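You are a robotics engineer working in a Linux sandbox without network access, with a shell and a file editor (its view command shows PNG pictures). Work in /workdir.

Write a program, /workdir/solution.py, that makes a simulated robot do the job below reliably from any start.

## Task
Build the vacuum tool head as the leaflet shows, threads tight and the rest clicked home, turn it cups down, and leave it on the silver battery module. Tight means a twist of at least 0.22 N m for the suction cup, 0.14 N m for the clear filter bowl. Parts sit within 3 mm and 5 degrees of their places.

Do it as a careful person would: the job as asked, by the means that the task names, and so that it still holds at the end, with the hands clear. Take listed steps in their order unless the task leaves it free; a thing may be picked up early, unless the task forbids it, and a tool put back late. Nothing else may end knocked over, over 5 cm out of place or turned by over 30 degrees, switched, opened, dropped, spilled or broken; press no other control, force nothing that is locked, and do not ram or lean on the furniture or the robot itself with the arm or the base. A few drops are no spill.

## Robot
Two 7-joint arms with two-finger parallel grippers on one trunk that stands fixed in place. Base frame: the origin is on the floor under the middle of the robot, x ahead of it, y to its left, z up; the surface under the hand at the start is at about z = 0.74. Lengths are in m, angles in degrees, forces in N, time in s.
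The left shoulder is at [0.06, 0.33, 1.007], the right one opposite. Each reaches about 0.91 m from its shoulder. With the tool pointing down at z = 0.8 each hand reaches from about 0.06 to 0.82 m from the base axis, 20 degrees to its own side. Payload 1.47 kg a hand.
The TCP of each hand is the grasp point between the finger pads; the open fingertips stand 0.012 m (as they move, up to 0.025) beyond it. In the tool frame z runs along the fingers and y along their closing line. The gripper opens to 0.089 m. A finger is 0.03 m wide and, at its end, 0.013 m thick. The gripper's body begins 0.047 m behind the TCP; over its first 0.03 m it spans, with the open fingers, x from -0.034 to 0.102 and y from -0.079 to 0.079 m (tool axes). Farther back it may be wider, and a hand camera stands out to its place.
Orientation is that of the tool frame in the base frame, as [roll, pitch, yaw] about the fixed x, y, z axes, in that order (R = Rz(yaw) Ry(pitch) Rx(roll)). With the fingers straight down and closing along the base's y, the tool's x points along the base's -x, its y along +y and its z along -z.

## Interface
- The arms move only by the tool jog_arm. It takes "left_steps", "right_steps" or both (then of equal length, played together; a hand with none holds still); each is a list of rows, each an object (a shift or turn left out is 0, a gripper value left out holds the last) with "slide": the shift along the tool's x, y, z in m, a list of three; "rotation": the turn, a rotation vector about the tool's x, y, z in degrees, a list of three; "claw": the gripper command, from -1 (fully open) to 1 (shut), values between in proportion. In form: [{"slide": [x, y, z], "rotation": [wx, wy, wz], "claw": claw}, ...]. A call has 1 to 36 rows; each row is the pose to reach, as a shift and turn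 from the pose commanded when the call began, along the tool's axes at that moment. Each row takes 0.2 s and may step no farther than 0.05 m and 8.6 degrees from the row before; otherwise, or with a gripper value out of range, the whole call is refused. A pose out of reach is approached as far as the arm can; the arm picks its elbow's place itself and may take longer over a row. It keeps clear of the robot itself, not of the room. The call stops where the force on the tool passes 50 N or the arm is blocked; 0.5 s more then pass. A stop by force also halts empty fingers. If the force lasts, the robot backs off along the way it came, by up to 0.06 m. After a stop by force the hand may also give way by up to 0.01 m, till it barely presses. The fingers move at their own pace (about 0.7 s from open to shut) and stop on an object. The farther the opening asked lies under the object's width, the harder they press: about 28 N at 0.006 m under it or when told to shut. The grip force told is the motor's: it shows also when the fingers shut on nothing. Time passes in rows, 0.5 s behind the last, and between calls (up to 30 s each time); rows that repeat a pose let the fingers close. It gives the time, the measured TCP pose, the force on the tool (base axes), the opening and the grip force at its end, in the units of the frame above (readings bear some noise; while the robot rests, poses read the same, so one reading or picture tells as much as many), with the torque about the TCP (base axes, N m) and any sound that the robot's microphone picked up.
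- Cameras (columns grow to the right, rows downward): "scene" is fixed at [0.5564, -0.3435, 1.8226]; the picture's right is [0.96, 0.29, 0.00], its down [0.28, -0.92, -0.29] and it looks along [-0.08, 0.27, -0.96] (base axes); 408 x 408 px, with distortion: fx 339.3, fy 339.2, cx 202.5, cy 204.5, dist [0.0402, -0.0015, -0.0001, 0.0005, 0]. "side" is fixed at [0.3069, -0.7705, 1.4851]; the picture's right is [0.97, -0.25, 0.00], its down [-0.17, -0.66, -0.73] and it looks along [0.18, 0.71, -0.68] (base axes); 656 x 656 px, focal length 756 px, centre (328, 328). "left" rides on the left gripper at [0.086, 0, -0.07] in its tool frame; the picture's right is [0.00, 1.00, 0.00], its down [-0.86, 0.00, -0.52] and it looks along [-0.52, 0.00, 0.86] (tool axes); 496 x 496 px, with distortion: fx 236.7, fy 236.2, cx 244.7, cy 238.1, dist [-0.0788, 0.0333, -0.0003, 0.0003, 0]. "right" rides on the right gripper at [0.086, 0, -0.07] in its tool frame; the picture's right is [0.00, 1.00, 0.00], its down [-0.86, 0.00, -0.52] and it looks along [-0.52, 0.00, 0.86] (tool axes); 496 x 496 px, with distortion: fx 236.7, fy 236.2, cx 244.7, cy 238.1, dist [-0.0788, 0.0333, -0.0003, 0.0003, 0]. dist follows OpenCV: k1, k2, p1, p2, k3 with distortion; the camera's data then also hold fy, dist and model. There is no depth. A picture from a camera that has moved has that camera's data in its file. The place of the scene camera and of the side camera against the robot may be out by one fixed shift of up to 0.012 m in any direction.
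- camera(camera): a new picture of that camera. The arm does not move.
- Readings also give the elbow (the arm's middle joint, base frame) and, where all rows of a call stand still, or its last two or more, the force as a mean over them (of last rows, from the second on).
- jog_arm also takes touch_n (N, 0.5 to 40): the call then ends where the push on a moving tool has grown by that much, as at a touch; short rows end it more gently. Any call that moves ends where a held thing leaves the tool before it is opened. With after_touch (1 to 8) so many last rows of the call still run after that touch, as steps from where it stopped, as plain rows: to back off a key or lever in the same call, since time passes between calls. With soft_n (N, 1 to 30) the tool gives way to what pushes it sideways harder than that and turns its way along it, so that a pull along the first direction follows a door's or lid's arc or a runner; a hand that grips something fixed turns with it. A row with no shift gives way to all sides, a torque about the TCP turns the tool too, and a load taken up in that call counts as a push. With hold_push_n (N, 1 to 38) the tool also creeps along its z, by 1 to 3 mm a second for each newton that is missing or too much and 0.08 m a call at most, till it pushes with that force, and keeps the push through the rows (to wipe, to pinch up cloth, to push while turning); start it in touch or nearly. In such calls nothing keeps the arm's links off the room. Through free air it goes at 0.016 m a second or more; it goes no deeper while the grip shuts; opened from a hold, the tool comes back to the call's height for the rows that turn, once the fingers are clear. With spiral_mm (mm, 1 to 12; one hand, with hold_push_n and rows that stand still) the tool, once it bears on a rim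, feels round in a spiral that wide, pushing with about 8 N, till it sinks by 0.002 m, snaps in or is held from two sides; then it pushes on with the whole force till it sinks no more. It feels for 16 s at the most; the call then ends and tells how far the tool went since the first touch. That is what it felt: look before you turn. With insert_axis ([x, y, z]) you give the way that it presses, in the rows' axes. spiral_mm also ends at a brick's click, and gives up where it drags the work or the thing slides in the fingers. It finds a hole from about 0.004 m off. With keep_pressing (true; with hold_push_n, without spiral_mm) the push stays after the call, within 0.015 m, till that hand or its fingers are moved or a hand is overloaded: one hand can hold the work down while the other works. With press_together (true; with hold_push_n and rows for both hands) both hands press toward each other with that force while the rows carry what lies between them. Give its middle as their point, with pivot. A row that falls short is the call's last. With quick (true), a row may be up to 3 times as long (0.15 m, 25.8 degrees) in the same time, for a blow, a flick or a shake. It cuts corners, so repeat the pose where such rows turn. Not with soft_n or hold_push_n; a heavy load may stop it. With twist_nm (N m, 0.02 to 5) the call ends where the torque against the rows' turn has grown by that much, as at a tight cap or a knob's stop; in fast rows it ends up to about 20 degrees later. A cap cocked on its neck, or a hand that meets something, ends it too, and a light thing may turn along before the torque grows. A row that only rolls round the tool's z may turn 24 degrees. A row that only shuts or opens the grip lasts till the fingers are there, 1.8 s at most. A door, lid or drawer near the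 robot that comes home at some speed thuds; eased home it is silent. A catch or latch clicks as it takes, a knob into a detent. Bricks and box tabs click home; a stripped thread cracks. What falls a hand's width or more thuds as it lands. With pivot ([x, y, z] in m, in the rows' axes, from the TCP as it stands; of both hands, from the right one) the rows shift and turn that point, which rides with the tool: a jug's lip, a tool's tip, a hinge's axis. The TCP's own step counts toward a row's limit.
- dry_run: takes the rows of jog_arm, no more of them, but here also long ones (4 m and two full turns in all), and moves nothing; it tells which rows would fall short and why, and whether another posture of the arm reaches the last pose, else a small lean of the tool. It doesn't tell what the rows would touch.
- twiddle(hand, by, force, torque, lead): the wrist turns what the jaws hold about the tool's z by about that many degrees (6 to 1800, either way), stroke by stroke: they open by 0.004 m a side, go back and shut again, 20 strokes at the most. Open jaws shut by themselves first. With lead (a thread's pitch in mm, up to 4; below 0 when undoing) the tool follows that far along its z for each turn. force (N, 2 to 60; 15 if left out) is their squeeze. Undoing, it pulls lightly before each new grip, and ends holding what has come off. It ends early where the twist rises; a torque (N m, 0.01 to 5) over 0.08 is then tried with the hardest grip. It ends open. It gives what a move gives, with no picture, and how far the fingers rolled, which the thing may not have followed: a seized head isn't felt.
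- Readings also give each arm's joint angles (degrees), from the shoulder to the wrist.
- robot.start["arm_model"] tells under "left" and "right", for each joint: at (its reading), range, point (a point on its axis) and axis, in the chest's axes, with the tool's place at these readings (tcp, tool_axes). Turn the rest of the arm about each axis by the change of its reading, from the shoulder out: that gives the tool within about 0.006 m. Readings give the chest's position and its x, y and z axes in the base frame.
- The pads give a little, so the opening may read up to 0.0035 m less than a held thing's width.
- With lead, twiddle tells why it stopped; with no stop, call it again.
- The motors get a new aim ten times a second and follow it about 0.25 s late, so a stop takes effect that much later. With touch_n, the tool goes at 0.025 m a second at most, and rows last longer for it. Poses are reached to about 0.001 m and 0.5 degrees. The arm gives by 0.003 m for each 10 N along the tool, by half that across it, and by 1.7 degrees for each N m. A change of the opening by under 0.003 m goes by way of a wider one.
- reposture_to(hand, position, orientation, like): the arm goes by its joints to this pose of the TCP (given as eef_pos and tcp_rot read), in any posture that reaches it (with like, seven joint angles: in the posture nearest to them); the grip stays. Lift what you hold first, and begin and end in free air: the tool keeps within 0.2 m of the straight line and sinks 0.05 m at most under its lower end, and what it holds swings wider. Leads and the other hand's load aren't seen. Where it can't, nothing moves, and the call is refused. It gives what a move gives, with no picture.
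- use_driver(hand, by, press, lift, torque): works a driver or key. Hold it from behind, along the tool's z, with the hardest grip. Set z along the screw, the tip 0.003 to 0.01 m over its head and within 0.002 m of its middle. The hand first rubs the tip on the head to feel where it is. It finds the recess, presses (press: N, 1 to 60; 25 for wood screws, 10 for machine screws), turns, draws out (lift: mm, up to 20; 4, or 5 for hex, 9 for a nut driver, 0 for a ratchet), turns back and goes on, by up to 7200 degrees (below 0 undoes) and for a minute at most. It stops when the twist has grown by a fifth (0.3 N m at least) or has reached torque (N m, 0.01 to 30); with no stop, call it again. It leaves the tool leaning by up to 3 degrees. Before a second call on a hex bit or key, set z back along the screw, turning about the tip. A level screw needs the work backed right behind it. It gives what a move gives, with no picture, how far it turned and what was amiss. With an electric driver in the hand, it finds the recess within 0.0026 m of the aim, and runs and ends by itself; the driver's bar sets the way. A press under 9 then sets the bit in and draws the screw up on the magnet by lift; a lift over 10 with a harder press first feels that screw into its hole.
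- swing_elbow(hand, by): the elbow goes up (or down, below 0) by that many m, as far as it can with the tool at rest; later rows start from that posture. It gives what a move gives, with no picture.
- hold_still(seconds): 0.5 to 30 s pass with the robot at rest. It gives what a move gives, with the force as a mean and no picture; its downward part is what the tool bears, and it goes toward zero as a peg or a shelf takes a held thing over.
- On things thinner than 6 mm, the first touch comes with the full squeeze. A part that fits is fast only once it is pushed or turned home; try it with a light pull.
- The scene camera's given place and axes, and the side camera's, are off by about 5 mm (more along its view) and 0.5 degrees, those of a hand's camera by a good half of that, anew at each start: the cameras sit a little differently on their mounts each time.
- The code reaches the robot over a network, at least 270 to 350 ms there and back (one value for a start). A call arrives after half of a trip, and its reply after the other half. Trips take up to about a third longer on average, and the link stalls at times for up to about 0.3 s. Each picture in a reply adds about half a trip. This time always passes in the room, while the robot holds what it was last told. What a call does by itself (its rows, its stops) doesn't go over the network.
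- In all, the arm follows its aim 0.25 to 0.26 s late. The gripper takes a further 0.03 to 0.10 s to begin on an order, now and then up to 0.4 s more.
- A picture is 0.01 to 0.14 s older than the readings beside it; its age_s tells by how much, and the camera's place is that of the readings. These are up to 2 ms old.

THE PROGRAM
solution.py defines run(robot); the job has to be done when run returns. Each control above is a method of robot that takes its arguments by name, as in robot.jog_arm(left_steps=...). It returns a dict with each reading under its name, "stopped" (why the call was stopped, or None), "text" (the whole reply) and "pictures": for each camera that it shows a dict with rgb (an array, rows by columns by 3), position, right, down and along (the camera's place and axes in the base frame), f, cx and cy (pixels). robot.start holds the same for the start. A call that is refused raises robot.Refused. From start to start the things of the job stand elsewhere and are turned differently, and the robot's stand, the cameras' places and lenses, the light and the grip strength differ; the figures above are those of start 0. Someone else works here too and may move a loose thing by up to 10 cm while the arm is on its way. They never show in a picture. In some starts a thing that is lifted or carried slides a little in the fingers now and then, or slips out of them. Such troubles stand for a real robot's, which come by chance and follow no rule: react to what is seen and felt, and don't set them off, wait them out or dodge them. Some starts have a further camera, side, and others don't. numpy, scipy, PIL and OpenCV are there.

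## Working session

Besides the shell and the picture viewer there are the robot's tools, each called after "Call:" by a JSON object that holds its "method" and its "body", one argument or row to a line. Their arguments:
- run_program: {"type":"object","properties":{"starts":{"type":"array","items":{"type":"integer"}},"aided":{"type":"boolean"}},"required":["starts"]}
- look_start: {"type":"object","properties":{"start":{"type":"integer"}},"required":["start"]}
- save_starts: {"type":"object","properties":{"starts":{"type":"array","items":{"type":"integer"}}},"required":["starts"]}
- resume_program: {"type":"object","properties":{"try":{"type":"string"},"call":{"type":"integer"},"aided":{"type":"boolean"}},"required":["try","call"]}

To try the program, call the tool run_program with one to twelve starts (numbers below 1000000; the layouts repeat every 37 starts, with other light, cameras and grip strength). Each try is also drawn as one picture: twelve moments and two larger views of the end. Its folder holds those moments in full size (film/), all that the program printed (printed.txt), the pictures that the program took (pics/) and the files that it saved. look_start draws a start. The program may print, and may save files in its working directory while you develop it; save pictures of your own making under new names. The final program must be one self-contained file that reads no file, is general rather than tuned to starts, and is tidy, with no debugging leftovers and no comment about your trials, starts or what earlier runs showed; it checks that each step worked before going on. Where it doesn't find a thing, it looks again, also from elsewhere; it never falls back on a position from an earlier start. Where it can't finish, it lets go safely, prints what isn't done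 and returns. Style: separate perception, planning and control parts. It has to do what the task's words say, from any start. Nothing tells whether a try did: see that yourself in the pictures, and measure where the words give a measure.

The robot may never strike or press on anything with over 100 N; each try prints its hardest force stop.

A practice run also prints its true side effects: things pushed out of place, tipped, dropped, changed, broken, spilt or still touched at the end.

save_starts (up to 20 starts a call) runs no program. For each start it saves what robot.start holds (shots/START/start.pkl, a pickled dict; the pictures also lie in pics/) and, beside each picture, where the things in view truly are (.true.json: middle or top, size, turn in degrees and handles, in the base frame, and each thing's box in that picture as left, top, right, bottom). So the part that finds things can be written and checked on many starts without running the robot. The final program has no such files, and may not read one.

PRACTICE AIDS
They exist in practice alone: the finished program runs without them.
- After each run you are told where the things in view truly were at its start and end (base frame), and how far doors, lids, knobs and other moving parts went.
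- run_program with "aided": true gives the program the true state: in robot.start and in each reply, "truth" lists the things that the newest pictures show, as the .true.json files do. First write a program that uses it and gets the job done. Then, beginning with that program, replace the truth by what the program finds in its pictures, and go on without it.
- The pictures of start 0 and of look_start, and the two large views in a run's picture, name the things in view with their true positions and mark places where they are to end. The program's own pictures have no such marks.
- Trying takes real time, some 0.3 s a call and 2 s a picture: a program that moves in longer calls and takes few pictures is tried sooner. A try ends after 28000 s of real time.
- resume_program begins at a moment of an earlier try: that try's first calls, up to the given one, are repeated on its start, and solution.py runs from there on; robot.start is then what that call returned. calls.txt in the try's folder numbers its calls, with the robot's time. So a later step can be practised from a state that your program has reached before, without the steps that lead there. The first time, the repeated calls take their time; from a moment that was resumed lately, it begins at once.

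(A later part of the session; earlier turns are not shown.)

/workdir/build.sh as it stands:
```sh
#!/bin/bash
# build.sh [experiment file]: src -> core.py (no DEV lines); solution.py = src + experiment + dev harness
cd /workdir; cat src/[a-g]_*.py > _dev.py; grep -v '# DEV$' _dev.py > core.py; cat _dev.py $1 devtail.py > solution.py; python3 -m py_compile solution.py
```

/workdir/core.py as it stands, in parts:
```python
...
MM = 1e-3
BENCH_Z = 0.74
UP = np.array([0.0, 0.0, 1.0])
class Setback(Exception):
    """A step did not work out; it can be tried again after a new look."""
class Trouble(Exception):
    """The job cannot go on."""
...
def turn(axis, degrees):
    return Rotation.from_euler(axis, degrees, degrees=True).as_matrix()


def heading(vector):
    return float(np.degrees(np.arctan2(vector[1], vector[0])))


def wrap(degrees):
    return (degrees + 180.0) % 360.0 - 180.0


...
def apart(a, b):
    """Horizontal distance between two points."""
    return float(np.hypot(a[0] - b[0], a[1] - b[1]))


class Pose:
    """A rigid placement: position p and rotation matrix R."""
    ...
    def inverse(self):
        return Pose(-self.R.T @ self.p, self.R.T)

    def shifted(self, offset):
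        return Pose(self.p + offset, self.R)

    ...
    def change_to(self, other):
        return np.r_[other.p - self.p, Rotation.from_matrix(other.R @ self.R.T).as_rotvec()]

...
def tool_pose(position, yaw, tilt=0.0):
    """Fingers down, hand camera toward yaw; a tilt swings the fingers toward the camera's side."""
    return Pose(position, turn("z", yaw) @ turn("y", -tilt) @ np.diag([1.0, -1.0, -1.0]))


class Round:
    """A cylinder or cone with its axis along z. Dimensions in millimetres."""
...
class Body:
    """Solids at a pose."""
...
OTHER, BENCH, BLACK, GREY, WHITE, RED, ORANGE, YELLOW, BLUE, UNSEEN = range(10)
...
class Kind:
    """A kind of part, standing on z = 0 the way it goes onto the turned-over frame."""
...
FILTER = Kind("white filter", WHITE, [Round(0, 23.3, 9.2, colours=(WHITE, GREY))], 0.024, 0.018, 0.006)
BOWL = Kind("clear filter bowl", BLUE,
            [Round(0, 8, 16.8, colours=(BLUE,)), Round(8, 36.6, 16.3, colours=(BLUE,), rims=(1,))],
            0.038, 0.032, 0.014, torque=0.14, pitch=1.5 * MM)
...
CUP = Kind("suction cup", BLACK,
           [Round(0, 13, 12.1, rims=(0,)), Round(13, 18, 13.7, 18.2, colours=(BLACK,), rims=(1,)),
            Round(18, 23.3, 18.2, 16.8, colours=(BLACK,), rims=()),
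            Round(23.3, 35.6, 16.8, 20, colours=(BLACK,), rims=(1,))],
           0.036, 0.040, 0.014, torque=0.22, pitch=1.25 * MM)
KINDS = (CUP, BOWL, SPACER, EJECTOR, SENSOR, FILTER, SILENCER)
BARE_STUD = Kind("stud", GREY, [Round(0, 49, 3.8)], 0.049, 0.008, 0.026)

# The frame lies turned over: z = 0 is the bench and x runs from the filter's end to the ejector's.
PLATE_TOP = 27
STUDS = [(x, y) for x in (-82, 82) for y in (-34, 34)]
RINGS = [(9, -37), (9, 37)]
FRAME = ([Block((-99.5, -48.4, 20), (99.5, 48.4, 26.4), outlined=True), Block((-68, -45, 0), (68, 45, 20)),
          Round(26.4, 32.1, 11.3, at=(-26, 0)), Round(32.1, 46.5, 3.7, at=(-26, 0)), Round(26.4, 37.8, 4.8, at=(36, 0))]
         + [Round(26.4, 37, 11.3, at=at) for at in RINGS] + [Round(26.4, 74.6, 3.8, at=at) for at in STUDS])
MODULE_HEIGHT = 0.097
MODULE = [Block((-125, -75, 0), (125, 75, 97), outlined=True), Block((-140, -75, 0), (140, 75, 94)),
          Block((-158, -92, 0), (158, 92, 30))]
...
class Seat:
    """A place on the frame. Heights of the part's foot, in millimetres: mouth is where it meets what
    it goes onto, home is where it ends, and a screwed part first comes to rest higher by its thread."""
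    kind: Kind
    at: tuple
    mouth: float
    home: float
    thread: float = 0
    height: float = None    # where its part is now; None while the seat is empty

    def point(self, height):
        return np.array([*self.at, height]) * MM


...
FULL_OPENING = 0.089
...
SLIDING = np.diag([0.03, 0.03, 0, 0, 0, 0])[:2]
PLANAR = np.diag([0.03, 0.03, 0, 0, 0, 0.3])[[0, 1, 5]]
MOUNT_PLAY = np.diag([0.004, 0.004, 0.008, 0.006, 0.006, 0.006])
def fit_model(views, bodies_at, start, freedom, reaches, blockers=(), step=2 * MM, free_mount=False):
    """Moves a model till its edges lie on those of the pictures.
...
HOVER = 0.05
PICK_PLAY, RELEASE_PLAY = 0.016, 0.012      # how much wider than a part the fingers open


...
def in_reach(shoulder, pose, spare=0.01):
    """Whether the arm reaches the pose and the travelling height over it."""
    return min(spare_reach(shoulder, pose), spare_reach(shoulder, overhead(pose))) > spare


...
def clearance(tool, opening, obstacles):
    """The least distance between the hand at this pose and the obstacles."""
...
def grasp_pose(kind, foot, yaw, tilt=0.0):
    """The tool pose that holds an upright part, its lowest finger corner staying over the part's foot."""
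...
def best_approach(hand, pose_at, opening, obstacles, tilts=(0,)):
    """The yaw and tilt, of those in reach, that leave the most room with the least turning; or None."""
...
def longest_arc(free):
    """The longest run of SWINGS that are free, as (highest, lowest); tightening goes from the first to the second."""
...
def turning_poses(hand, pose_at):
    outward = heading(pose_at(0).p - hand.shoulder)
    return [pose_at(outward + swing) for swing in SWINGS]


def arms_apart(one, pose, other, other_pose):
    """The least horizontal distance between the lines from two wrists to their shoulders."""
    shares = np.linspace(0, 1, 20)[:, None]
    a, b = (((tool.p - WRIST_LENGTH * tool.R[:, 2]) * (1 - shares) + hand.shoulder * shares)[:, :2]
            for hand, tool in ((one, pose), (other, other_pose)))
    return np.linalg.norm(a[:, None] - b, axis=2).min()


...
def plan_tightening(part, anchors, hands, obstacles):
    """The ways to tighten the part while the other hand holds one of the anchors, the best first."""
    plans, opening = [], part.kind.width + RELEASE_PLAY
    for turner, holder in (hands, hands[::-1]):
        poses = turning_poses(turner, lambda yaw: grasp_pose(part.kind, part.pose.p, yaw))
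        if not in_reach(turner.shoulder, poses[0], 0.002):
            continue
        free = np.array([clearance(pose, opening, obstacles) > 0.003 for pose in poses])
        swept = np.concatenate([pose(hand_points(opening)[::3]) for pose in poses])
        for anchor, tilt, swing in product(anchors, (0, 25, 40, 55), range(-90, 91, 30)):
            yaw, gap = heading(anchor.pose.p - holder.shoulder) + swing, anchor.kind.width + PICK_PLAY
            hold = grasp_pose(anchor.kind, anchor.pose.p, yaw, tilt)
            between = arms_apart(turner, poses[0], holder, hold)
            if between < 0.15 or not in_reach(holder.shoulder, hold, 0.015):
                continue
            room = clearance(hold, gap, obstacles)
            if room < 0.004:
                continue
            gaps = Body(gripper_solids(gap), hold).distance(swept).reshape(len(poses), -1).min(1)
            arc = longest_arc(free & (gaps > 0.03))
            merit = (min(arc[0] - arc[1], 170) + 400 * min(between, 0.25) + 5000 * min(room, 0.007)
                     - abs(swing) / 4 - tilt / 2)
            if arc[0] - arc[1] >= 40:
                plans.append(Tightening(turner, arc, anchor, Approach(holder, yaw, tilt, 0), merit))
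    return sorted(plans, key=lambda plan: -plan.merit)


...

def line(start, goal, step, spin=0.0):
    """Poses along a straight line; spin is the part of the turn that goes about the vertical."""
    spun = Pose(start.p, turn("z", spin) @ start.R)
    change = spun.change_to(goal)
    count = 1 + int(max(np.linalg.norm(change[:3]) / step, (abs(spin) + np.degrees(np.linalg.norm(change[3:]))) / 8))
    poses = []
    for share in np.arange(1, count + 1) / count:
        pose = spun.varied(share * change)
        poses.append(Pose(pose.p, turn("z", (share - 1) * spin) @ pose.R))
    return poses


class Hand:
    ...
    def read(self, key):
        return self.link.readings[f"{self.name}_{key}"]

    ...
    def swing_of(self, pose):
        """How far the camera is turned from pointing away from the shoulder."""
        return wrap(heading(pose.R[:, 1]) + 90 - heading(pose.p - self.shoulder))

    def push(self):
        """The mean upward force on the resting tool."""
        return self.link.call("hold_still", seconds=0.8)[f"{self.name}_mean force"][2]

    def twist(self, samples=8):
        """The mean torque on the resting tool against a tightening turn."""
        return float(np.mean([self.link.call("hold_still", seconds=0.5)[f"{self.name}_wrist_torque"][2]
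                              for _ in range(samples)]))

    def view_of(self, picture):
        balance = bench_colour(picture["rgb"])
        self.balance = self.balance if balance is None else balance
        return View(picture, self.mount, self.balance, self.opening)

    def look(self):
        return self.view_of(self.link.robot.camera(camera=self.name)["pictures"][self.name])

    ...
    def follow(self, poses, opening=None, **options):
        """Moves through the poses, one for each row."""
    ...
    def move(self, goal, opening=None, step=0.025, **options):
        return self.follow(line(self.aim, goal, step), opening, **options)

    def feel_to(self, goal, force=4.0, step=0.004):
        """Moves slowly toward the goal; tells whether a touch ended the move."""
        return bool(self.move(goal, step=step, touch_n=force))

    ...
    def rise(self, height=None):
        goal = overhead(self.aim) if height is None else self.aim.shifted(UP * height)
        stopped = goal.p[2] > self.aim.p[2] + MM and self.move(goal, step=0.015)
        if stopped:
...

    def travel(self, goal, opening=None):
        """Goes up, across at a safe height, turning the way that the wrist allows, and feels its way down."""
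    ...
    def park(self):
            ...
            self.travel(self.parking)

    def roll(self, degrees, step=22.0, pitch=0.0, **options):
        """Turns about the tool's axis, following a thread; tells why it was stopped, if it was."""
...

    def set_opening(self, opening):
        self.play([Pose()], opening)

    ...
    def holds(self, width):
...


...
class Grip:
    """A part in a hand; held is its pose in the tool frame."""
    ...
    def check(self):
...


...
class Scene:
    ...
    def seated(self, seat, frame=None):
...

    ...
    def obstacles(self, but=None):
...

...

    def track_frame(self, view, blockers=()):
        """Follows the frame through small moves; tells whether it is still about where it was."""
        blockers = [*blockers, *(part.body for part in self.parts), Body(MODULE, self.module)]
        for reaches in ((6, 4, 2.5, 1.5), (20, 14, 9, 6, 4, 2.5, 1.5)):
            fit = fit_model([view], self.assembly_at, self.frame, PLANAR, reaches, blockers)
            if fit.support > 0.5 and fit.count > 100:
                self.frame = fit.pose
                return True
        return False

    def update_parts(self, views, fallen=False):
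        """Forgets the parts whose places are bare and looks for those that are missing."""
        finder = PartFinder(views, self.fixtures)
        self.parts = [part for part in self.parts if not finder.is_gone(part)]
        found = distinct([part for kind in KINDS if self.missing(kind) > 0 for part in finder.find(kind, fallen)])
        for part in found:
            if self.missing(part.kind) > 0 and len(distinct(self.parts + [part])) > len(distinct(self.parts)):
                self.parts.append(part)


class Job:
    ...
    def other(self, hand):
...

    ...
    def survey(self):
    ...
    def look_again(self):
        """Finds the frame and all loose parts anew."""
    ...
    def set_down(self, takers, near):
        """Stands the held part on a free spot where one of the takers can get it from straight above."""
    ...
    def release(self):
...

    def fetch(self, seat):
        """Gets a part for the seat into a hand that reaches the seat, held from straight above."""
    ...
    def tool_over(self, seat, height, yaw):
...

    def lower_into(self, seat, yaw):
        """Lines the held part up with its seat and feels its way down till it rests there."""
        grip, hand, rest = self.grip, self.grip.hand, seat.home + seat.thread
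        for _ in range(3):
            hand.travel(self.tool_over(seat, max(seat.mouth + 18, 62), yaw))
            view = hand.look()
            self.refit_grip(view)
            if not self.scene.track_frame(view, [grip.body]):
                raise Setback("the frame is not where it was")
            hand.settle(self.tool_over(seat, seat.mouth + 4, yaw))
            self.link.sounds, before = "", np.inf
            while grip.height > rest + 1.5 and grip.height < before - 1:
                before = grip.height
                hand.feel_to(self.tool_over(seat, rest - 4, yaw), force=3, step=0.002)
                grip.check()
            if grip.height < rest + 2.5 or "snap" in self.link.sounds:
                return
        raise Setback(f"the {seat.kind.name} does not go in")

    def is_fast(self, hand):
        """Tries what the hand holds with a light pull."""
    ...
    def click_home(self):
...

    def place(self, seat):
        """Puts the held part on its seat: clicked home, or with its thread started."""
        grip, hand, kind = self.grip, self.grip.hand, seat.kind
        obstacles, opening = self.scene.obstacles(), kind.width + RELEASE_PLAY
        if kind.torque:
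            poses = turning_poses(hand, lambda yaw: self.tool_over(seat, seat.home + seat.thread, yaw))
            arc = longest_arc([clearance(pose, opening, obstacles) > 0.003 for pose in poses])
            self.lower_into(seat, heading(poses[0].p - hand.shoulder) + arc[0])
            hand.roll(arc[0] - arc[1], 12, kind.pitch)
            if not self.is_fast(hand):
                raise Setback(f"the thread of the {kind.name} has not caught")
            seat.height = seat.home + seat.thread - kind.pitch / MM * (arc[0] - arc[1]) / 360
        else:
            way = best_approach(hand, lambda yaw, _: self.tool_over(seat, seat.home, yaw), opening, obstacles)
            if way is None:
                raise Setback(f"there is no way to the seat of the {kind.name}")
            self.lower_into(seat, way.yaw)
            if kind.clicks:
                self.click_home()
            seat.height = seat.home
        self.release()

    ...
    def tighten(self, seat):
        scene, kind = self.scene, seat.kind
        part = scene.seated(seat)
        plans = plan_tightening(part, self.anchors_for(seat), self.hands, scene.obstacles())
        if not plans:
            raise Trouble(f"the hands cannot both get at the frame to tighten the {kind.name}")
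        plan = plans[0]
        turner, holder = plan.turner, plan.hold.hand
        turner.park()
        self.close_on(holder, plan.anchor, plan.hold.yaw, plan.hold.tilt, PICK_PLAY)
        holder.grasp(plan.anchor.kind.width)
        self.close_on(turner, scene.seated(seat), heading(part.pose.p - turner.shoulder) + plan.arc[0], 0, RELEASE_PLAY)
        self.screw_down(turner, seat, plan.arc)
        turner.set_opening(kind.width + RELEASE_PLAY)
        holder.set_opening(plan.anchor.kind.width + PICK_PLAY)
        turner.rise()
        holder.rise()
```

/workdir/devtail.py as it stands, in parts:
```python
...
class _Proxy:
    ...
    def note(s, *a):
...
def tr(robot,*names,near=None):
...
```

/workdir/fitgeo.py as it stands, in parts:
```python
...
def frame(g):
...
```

```bash
cd /workdir
python3 - <<'E'
import re
p='/workdir/src/f_job.py'; s=open(p).read()

# --- frame tracking with a pivot
old=s[s.index('    def track_frame'):s.index('    def update_parts')]
new='''    def track_frame(self, view, blockers=(), pivot=None):
        """Follows the frame through small moves, or through a turn about a pivot that was screwed on."""
        blockers = [*blockers, *(part.body for part in self.parts), Body(MODULE, self.module)]
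        trials = [(self.frame, (6, 4, 2.5, 1.5)), (self.frame, (20, 14, 9, 6, 4, 2.5, 1.5))]
        if pivot is not None:
            trials += [(self.frame @ Pose(pivot, turn("z", -angle)) @ Pose(-pivot), (10, 7, 4, 2.5, 1.5))
                       for angle in range(4, 25, 4)]
        for guess, reaches in trials:
            fit = fit_model([view], self.assembly_at, guess, PLANAR, reaches, blockers)
            note('frame', self.frame.change_to(fit.pose)[[0, 1, 5]] * [1000, 1000, 57.3], '%.2f' % fit.support, fit.count)  # DEV
            if fit.support > 0.55 and fit.count > 100:
                self.frame = fit.pose
                return
        raise Setback("the frame is not where it was")

    def sits_on(self, seat, view):
        """How well a view bears out that the seat's part is in its place."""
        part = self.seated(seat)
        others = [Body(FRAME, self.frame)] + [self.seated(other).body for other in self.seats
                                              if other.height and other is not seat and other.kind is not FILTER]
        fit = fit_model([view], lambda pose: [Body(seat.kind.solids, pose)], part.pose, SEATED, (4, 2.5, 1.5),
                        others, step=MM)
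        note('sits', seat.kind.name, part.pose.change_to(fit.pose)[:3] * 1000, '%.2f' % fit.support, fit.count)  # DEV
        return fit

'''
s=s.replace(old,new)
s=s.replace('''            if not self.scene.track_frame(view, [grip.body]):
                raise Setback("the frame is not where it was")
''','''            self.scene.track_frame(view, [grip.body])
''')

old=s[s.index('    def place(self, seat)'):]
new='''    def start_thread(self, seat):
        """Turns the held part onto its thread under a light push, till a pull shows that it has caught."""
        hand, kind = self.grip.hand, seat.kind
        poses = turning_poses(hand, lambda yaw: self.tool_over(seat, seat.home + seat.thread, yaw))
        arc = longest_arc([clearance(pose, kind.width + RELEASE_PLAY, self.scene.obstacles()) > 0.003 for pose in poses])
        self.lower_into(seat, heading(poses[0].p - hand.shoulder) + arc[0])
        strokes = max(1, (arc[0] - arc[1]) // 120)
        stroke = min(150, (arc[0] - arc[1]) / strokes)
        for count in range(1, strokes + 1):
            hand.roll(stroke, 12, kind.pitch, hold_push_n=3)
            note('arc', arc, 'stroke', stroke, 'height %.1f' % self.grip.height)  # DEV
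            if self.is_fast(hand):
                return seat.home + seat.thread - kind.pitch / MM * count * stroke / 360
        raise Setback(f"the thread of the {kind.name} has not caught")

    def place(self, seat):
        """Puts the held part on its seat: resting, clicked home, or with its thread started."""
        scene, hand, kind = self.scene, self.grip.hand, seat.kind
        if kind.torque:
            seat.height = self.start_thread(seat)
        else:
            way = best_approach(hand, lambda yaw, _: self.tool_over(seat, seat.home, yaw), kind.width + RELEASE_PLAY,
                                scene.obstacles())
            if way is None:
                raise Setback(f"there is no way to the seat of the {kind.name}")
            self.lower_into(seat, way.yaw)
            if kind.clicks:
                self.click_home()
            seat.height = seat.home
        self.release()
        view = hand.look()
        scene.track_frame(view, pivot=seat.point(0))
        scene.sits_on(seat, view)

    def fit_part(self, seat):
        if not seat.height:
            self.fetch(seat)
            self.place(seat)

    # ---------------------------------------------------------------- tightening

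    def close_on(self, hand, part, yaw, tilt, play):
        """Brings the open fingers around something on the frame, looking at the frame on the way."""
        scene = self.scene
        on_frame = scene.frame.inverse() @ part.pose
        grasp = grasp_pose(part.kind, part.pose.p, yaw, tilt)
        hand.travel(grasp.shifted(UP * max(HOVER, BENCH_Z + 0.135 - grasp.p[2])), part.kind.width + play)
        scene.track_frame(hand.look(), [self.other(hand).body])
        grasp = grasp_pose(part.kind, scene.frame(on_frame.p), yaw, tilt)
        above = grasp.shifted(UP * max(0.035, BENCH_Z + 0.13 - grasp.p[2]))
        if hand.follow(line(hand.aim, above, 0.004) + line(above, grasp, 0.005) + [grasp], touch_n=5):
            raise Setback(f"the fingers met something at the {part.kind.name}")

    def screw_down(self, hand, seat, arc, **pressing):
        """Runs the part down stroke by stroke, then turns it slowly till the wrist feels its torque."""
        kind, start, first_height = seat.kind, hand.aim, seat.height
        lead, snug = kind.pitch / MM / 360, False
        for _ in range(30):
            hand.grasp(kind.width)
            stroke, to_go = arc[0] - arc[1], (seat.height - seat.home) / lead
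            if snug:
                stopped = hand.roll(min(stroke, 45), 1.5, kind.pitch, twist_nm=kind.torque * TORQUE_MARGIN, **pressing)
            else:
                stopped = hand.roll(stroke, 22 if to_go > stroke + 450 else 5, kind.pitch, twist_nm=0.1, **pressing)
            turned = arc[0] - hand.swing_of(hand.pose)
            note('stroke %.0f to go %.0f snug %s stopped %s' % (turned, to_go, snug, bool(stopped)), hand.read('wrist_force'), hand.read('wrist_torque'), 'z %.1f' % (hand.pose.p[2] * 1000), self.link.sounds.strip())  # DEV
            seat.height = max(seat.home, seat.height - turned * lead)
            hand.set_opening(kind.width + RELEASE_PLAY)
            if stopped and "torque" not in stopped:
                raise Setback(f"the hand was stopped while it turned the {kind.name}")
            if stopped and snug:
                if to_go > 270:
                    raise Setback(f"the {kind.name} jams on its thread")
                seat.height, seat.tight = seat.home, True
                return
            snug = bool(stopped)
            hand.wind_back(start.shifted(UP * (seat.height - first_height) * MM), turned)
        raise Setback(f"the {kind.name} does not get tight")

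    def tighten_alone(self, seat):
        """Tightens a part near the frame's middle; the hand's own push keeps the frame from turning."""
        scene, kind = self.scene, seat.kind
        part = scene.seated(seat)
        hand, arc = plan_turning(part, self.hands, scene.obstacles())
        note('TIGHTEN', kind.name, hand.name, arc)  # DEV
        self.other(hand).park()
        self.close_on(hand, part, heading(part.pose.p - hand.shoulder) + arc[0], 0, RELEASE_PLAY)
        self.screw_down(hand, seat, arc, hold_push_n=9)
        hand.rise()
        scene.track_frame(hand.look(), pivot=seat.point(0))

    def tighten_held(self, seat):
        """Tightens a part while the other hand holds the frame by a cup at its far end."""
        scene, kind = self.scene, seat.kind
        part = scene.seated(seat)
        anchors = [scene.seated(other) for other in scene.seats if other.kind is CUP and other.at[0] != seat.at[0]]
        plan = plan_tightening(part, anchors, self.hands, scene.obstacles())
        turner, holder = plan.turner, plan.hold.hand
        note('TIGHTEN', kind.name, seat.at, turner.name, plan.arc, plan.anchor.pose.p * 1000, plan.hold.yaw, plan.hold.tilt, plan.merit)  # DEV
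        turner.park()
        self.close_on(holder, plan.anchor, plan.hold.yaw, plan.hold.tilt, PICK_PLAY)
        holder.grasp(plan.anchor.kind.width)
        self.close_on(turner, scene.seated(seat), heading(part.pose.p - turner.shoulder) + plan.arc[0], 0, RELEASE_PLAY)
        self.screw_down(turner, seat, plan.arc)
        turner.rise()
        holder.set_opening(plan.anchor.kind.width + PICK_PLAY)
        holder.rise()
        scene.track_frame(holder.look(), [turner.body], pivot=seat.point(0))

    def tighten(self, seat):
        if not seat.tight:
            (self.tighten_held if seat.kind is CUP else self.tighten_alone)(seat)

    # ---------------------------------------------------------------- turning the head over

    def lift_head(self):
        """Takes the head by its bowl, closing along the frame so that its weight cannot swing it."""
        scene, hand = self.scene, self.left
        self.right.park()
        bowl = next(scene.seated(seat) for seat in scene.seats if seat.kind is BOWL)
        self.close_on(hand, bowl, wrap(2 * scene.frame.yaw + 180) / 2, 0, 0.008)
        hand.grasp(BOWL.width)
        self.grip = Grip(hand, BOWL, hand.pose.inverse() @ scene.frame)
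        hand.carry(hand.aim.shifted(UP * 0.12))
        self.grip.check()

    def hand_over(self):
        """Turns the head on its side in front of the robot, where the right hand takes it by its flange."""
        giver, taker, grip = self.left, self.right, self.grip
        upright = tool_pose(HANDOVER, 0)
        sideways = Pose(HANDOVER, turn("x", -90) @ upright.R)
        for pose in (upright, sideways):
            giver.carry(pose.shifted(-pose.R @ grip.held.p * [1, 1, pose is sideways]))
            grip.check()
        facing = Pose(grip.pose.p, turn("x", 90) @ upright.R)
        taker.carry(facing @ Pose((0, 0, -0.13)), opening=0.066)
        view = taker.look()
        note('head', grip.pose.p * 1000, grip.pose.R.round(3).tolist())  # DEV
        taker.carry(facing @ Pose((0, 0, -0.06)))
        view = taker.look()
        touched = taker.feel_to(facing @ Pose((0, 0, 0.006)), force=3, step=0.002)
        note('touched', touched, (grip.pose.inverse() @ taker.pose).p * 1000)  # DEV
        taker.move(taker.aim @ Pose((0, 0, -0.005)))
        taker.set_opening(0)
        view = taker.look()
        note('flange', taker.opening, taker.read('wrist_force'), giver.read('wrist_force'))  # DEV
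        self.grip = Grip(taker, FLANGE, taker.pose.inverse() @ grip.pose)
        giver.set_opening(BOWL.width + 0.008)
        giver.carry(giver.aim @ Pose((0, 0, -0.1)))
        view = giver.look()
        giver.carry(tool_pose(giver.aim.p + (0, 0.12, 0), 0))
        giver.park()

    def set_on_module(self):
        """Turns the head cups down and lowers it onto the middle of the module till that bears it."""
        scene, grip = self.scene, self.grip
        hand = grip.hand
        hand.carry(tool_pose(HANDOVER, 0))
        view = hand.look()
        yaw = grip.pose.yaw + wrap(2 * (scene.module.yaw - grip.pose.yaw)) / 2
        resting = Pose(scene.module(UP * (MODULE_HEIGHT + HEAD_HEIGHT)), turn("z", yaw) @ turn("x", 180)) @ grip.held.inverse()
        hand.carry(resting.shifted(UP * 0.05))
        view = hand.look()
        weight = -hand.push()
        hand.feel_to(resting.shifted(-UP * 0.035), force=weight, step=0.002)
        note('weight', weight, 'then', hand.push(), (hand.pose.p - resting.p) * 1000)  # DEV
        self.release()
        hand.move(hand.aim.shifted(UP * 0.1))
        view = hand.look()
        hand.park()

    # ---------------------------------------------------------------- the sequence

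    def recover(self):
        """Gets the hands empty and clear, and looks at everything anew."""
        for hand in self.hands:
            if self.grip and self.grip.hand is hand and hand.holds(self.grip.kind.width):
                continue
            if hand.read("grip_force") > 5:
                hand.set_opening(min(hand.opening + RELEASE_PLAY, FULL_OPENING))
            hand.rise()
        if self.grip and self.grip.hand.holds(self.grip.kind.width):
            self.other(self.grip.hand).park()
            self.set_down([self.grip.hand], self.scene.frame.p)
        self.grip = None
        self.look_again()

    def attempt(self, step, *arguments):
        """Does a step; after a setback, looks again and repeats it."""
        for tries_left in reversed(range(4)):
            try:
                return step(*arguments)
            except Setback as setback:
                if not tries_left:
                    raise Trouble(str(setback)) from setback
                print(f"Trying again, as {setback}.")
                note('SETBACK', setback); tr(self.link.robot, '')  # DEV
            self.recover()

    def build(self):
        seats = self.scene.seats
        for kind in dict.fromkeys(seat.kind for seat in seats):
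            for step in (self.fit_part, self.tighten) if kind.torque else (self.fit_part,):
                for seat in seats:
                    if seat.kind is kind:
                        self.attempt(step, seat)

    def do(self):
        self.survey()
        self.build()
        self.lift_head()
        self.hand_over()
        self.set_on_module()


def run(robot):
    Job(robot).do()
'''
s=s.replace(old,new)
open(p,'w').write(s)

p='/workdir/src/d_planning.py'; s=open(p).read()
s=s.replace('''PICK_PLAY, RELEASE_PLAY = 0.016, 0.012      # how much wider than a part the fingers open
''','''HANDOVER = np.array([0.42, 0.0, BENCH_Z + 0.26])
PICK_PLAY, RELEASE_PLAY = 0.016, 0.012      # how much wider than a part the fingers open
TORQUE_MARGIN = 1.6
''')
s=s.replace('''def arms_apart(''','''def plan_turning(part, hands, obstacles):
    """The hand that has the longest stroke around the part, and that stroke's arc."""
    arcs = {}
    for hand in hands:
        poses = turning_poses(hand, lambda yaw: grasp_pose(part.kind, part.pose.p, yaw))
        if in_reach(hand.shoulder, poses[0]):
            arcs[hand] = longest_arc([clearance(pose, part.kind.width + RELEASE_PLAY, obstacles) > 0.003 for pose in poses])
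    hand = max(arcs, key=lambda hand: min(arcs[hand][0] - arcs[hand][1], 200) - 200 * apart(hand.pose.p, part.pose.p),
               default=None)
    if hand is None or arcs[hand][0] - arcs[hand][1] < 40:
        raise Setback(f"there is no room to turn the {part.kind.name}")
    return hand, arcs[hand]


def arms_apart(''')
s=s.replace('''"""The ways to tighten the part while the other hand holds one of the anchors, the best first."""''','''"""The best way to tighten the part while the other hand holds one of the anchors."""''')
s=s.replace('''    return sorted(plans, key=lambda plan: -plan.merit)
''','''    if not plans:
        raise Setback(f"the hands cannot both get at the frame to tighten the {part.kind.name}")
    return max(plans, key=lambda plan: plan.merit)
''')
open(p,'w').write(s)

p='/workdir/src/b_models.py'; s=open(p).read()
s=s.replace('''BARE_STUD = Kind("stud", GREY, [Round(0, 49, 3.8)], 0.049, 0.008, 0.026)
''','''FLANGE = Kind("tool head", ORANGE, [Round(0, 20, 22)], 0.02, 0.044, 0.004)
''')
s=s.replace('''PLATE_TOP = 27
''','''PLATE_TOP = 27
HEAD_HEIGHT = 0.103
''')
s=s.replace('''    height: float = None    # where its part is now; None while the seat is empty
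''','''    height: float = None    # where its part is now; None while the seat is empty
    tight: bool = False
''')
open(p,'w').write(s)

p='/workdir/src/c_perception.py'; s=open(p).read()
s=s.replace('''PLANAR = ''','''SEATED = np.diag([0.0005, 0.0005, 0.005, 0, 0, 0])[:3]
PLANAR = ''',1)
open(p,'w').write(s)

p='/workdir/src/e_control.py'; s=open(p).read()
s=s.replace('''def line(start, goal, step, spin=0.0):''','''def line(start, goal, step, spin=0.0, turn_step=8.0):''')
s=s.replace('''    count = 1 + int(max(np.linalg.norm(change[:3]) / step, (abs(spin) + np.degrees(np.linalg.norm(change[3:]))) / 8))
''','''    angle = abs(spin) + np.degrees(np.linalg.norm(change[3:]))
    count = 1 + int(max(np.linalg.norm(change[:3]) / step, angle / turn_step))
''')
s=s.replace('''    def feel_to(self''','''    def carry(self, goal, opening=None):
        """Moves gently in a straight line that has to be free."""
        stopped = self.follow(line(self.aim, goal, 0.015, turn_step=5) + [goal], opening)
        if stopped:
            raise Setback(f"the {self.name} hand did not get there: {stopped}")

    def feel_to(self''')
s=s.replace('''    def set_opening(self''','''    def wind_back(self, goal, degrees):
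        """Turns the open fingers back by about that many degrees, and ends at the goal."""
        self.roll(-degrees)
        if self.move(goal, step=0.005):
            raise Setback(f"the {self.name} hand met something")

    def set_opening(self''')
old=s[s.index('    def twist(self'):s.index('    def view_of')]
s=s.replace(old,'')
open(p,'w').write(s)
E
cat > e7.py <<'E'


def experiment(robot):
    j=Job(robot); j.survey(); S=j.scene.seats
    j.attempt(j.fit_part,S[1]); tr(robot,'frame','bowl'); j.attempt(j.tighten,S[1]); tr(robot,'frame','bowl')
    j.lift_head(); tr(robot,'frame','bowl'); j.hand_over(); tr(robot,'frame','bowl'); j.set_on_module()
E
./build.sh e7.py; python3 -m pyflakes core.py 2>/dev/null | head
```

```text
(no output)
```

Call:
{"method": "run_program", "body": {
  "starts": [0,20,8],
  "aided": true
}}

```text
start 0: the program ran to its end; ended at 293 s after 119 calls; force stops 0; side effects: none; picture: runs/019_start0/film.png
truly, at the start (base frame, m): silver battery module top [0.56, -0.35, 0.837], turned -90.0 degrees; tool head frame middle [0.49, -0.02, 0.778], turned -90.0 degrees; red spacer middle [0.631, 0.162, 0.76], turned -143.0 degrees; red spacer middle [0.498, 0.241, 0.76], turned -104.0 degrees; red spacer middle [0.475, 0.125, 0.76], turned 179.0 degrees; red spacer middle [0.678, -0.097, 0.76], turned -131.0 degrees; white filter middle [0.623, -0.053, 0.752], turned 139.0 degrees; suction cup middle [0.437, 0.267, 0.758], turned -175.0 degrees; suction cup middle [0.579, 0.222, 0.758], turned -112.0 degrees; suction cup middle [0.67, 0.036, 0.758], turned -37.0 degrees; suction cup middle [0.469, 0.354, 0.758], turned -162.0 degrees; clear filter bowl middle [0.401, 0.088, 0.759], turned -24.0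 degrees; yellow ejector middle [0.574, 0.307, 0.757], turned -49.0 degrees; black silencer middle [0.586, -0.153, 0.752], turned -110.0 degrees; orange tipped sensor middle [0.615, 0.114, 0.758], turned -66.0 degrees; orange tipped sensor middle [0.399, -0.004, 0.758], turned 128.0 degrees
truly, at the end (base frame, m): silver battery module top [0.56, -0.35, 0.837], turned -90.0 degrees; tool head frame middle [0.559, -0.35, 0.875], turned 90.0 degrees; red spacer middle [0.631, 0.162, 0.76], turned -143.0 degrees; red spacer middle [0.498, 0.241, 0.76], turned -104.0 degrees; red spacer middle [0.475, 0.125, 0.76], turned 179.0 degrees; red spacer middle [0.678, -0.097, 0.76], turned -131.0 degrees; white filter middle [0.623, -0.053, 0.752], turned 139.0 degrees; suction cup middle [0.437, 0.267, 0.758], turned -175.0 degrees; suction cup middle [0.579, 0.222, 0.758], turned -112.0 degrees; suction cup middle [0.67, 0.036, 0.758], turned -37.0 degrees; suction cup middle [0.469, 0.354, 0.758], turned -162.0 degrees; clear filter bowl middle [0.559, -0.376, 0.867], turned -129.0 degrees; yellow ejector middle [0.574, 0.307, 0.757], turned -49.0 degrees; black silencer middle [0.586, -0.153, 0.752], turned -110.0 degrees; orange tipped sensor middle [0.615, 0.114, 0.758], turned -66.0 degrees; orange tipped sensor middle [0.399, -0.004, 0.758], turned 128.0 degrees
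cpu 19

start 20: the program ran to its end; ended at 296 s after 120 calls; force stops 0; side effects: none; picture: runs/019_start20/film.png
truly, at the start (base frame, m): silver battery module top [0.61, -0.25, 0.837], turned -90.0 degrees; tool head frame middle [0.599, 0.051, 0.778], turned -1.0 degrees; red spacer middle [0.491, 0.214, 0.76], turned 4.0 degrees; red spacer middle [0.674, 0.367, 0.76], turned 7.0 degrees; red spacer middle [0.467, 0.298, 0.76], turned -17.0 degrees; red spacer middle [0.774, 0.417, 0.76], turned -172.0 degrees; white filter middle [0.528, 0.362, 0.752], turned -75.0 degrees; suction cup middle [0.754, 0.071, 0.758], turned 162.0 degrees; suction cup middle [0.669, 0.159, 0.758], turned 142.0 degrees; suction cup middle [0.726, 0.241, 0.758], turned -6.0 degrees; suction cup middle [0.595, 0.402, 0.758], turned -68.0 degrees; clear filter bowl middle [0.614, 0.275, 0.759], turned 65.0 degrees; yellow ejector middle [0.795, -0.067, 0.757], turned 158.0 degrees; black silencer middle [0.739, 0.348, 0.752], turned 77.0 degrees; orange tipped sensor middle [0.74, -0.102, 0.758], turned 52.0 degrees; orange tipped sensor middle [0.807, 0.009, 0.758], turned -85.0 degrees
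truly, at the end (base frame, m): silver battery module top [0.61, -0.25, 0.837], turned -90.0 degrees; tool head frame middle [0.61, -0.25, 0.875], turned -88.0 degrees; red spacer middle [0.491, 0.214, 0.76], turned 4.0 degrees; red spacer middle [0.674, 0.367, 0.76], turned 7.0 degrees; red spacer middle [0.467, 0.298, 0.76], turned -17.0 degrees; red spacer middle [0.774, 0.417, 0.76], turned -172.0 degrees; white filter middle [0.528, 0.362, 0.752], turned -75.0 degrees; suction cup middle [0.754, 0.071, 0.758], turned 162.0 degrees; suction cup middle [0.669, 0.159, 0.758], turned 142.0 degrees; suction cup middle [0.726, 0.241, 0.758], turned -6.0 degrees; suction cup middle [0.595, 0.402, 0.758], turned -68.0 degrees; clear filter bowl middle [0.609, -0.224, 0.867], turned 70.0 degrees; yellow ejector middle [0.795, -0.067, 0.757], turned 158.0 degrees; black silencer middle [0.739, 0.348, 0.752], turned 77.0 degrees; orange tipped sensor middle [0.74, -0.102, 0.758], turned 52.0 degrees; orange tipped sensor middle [0.807, 0.009, 0.758], turned -85.0 degrees
cpu 18

start 8: the program ran to its end; ended at 290 s after 118 calls; force stops 0; side effects: none; picture: runs/019_start8/film.png
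truly, at the start (base frame, m): silver battery module top [0.51, -0.2, 0.837], turned -90.0 degrees; tool head frame middle [0.453, 0.155, 0.778], turned 95.0 degrees; red spacer middle [0.562, 0.115, 0.76], turned -32.0 degrees; red spacer middle [0.621, 0.423, 0.76], turned 111.0 degrees; red spacer middle [0.438, -0.007, 0.76], turned -97.0 degrees; red spacer middle [0.422, 0.291, 0.76], turned 70.0 degrees; white filter middle [0.549, 0.221, 0.752], turned 134.0 degrees; suction cup middle [0.729, 0.096, 0.758], turned -167.0 degrees; suction cup middle [0.498, 0.351, 0.758], turned -8.0 degrees; suction cup middle [0.613, 0.34, 0.758], turned 129.0 degrees; suction cup middle [0.466, 0.442, 0.758], turned -111.0 degrees; clear filter bowl middle [0.649, 0.239, 0.759], turned -61.0 degrees; yellow ejector middle [0.365, 0.027, 0.757], turned 114.0 degrees; black silencer middle [0.604, 0.187, 0.752], turned 18.0 degrees; orange tipped sensor middle [0.59, 0.022, 0.758], turned -64.0 degrees; orange tipped sensor middle [0.702, 0.031, 0.758], turned 1.0 degrees
truly, at the end (base frame, m): silver battery module top [0.51, -0.2, 0.837], turned -90.0 degrees; tool head frame middle [0.51, -0.201, 0.875], turned -90.0 degrees; red spacer middle [0.562, 0.115, 0.76], turned -32.0 degrees; red spacer middle [0.621, 0.423, 0.76], turned 111.0 degrees; red spacer middle [0.438, -0.007, 0.76], turned -97.0 degrees; red spacer middle [0.422, 0.291, 0.76], turned 70.0 degrees; white filter middle [0.549, 0.221, 0.752], turned 134.0 degrees; suction cup middle [0.729, 0.096, 0.758], turned -167.0 degrees; suction cup middle [0.498, 0.351, 0.758], turned -8.0 degrees; suction cup middle [0.613, 0.34, 0.758], turned 129.0 degrees; suction cup middle [0.466, 0.442, 0.758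], turned -111.0 degrees; clear filter bowl middle [0.51, -0.175, 0.867], turned -89.0 degrees; yellow ejector middle [0.365, 0.027, 0.757], turned 114.0 degrees; black silencer middle [0.604, 0.187, 0.752], turned 18.0 degrees; orange tipped sensor middle [0.59, 0.022, 0.758], turned -64.0 degrees; orange tipped sensor middle [0.702, 0.031, 0.758], turned 1.0 degrees
cpu 20
```

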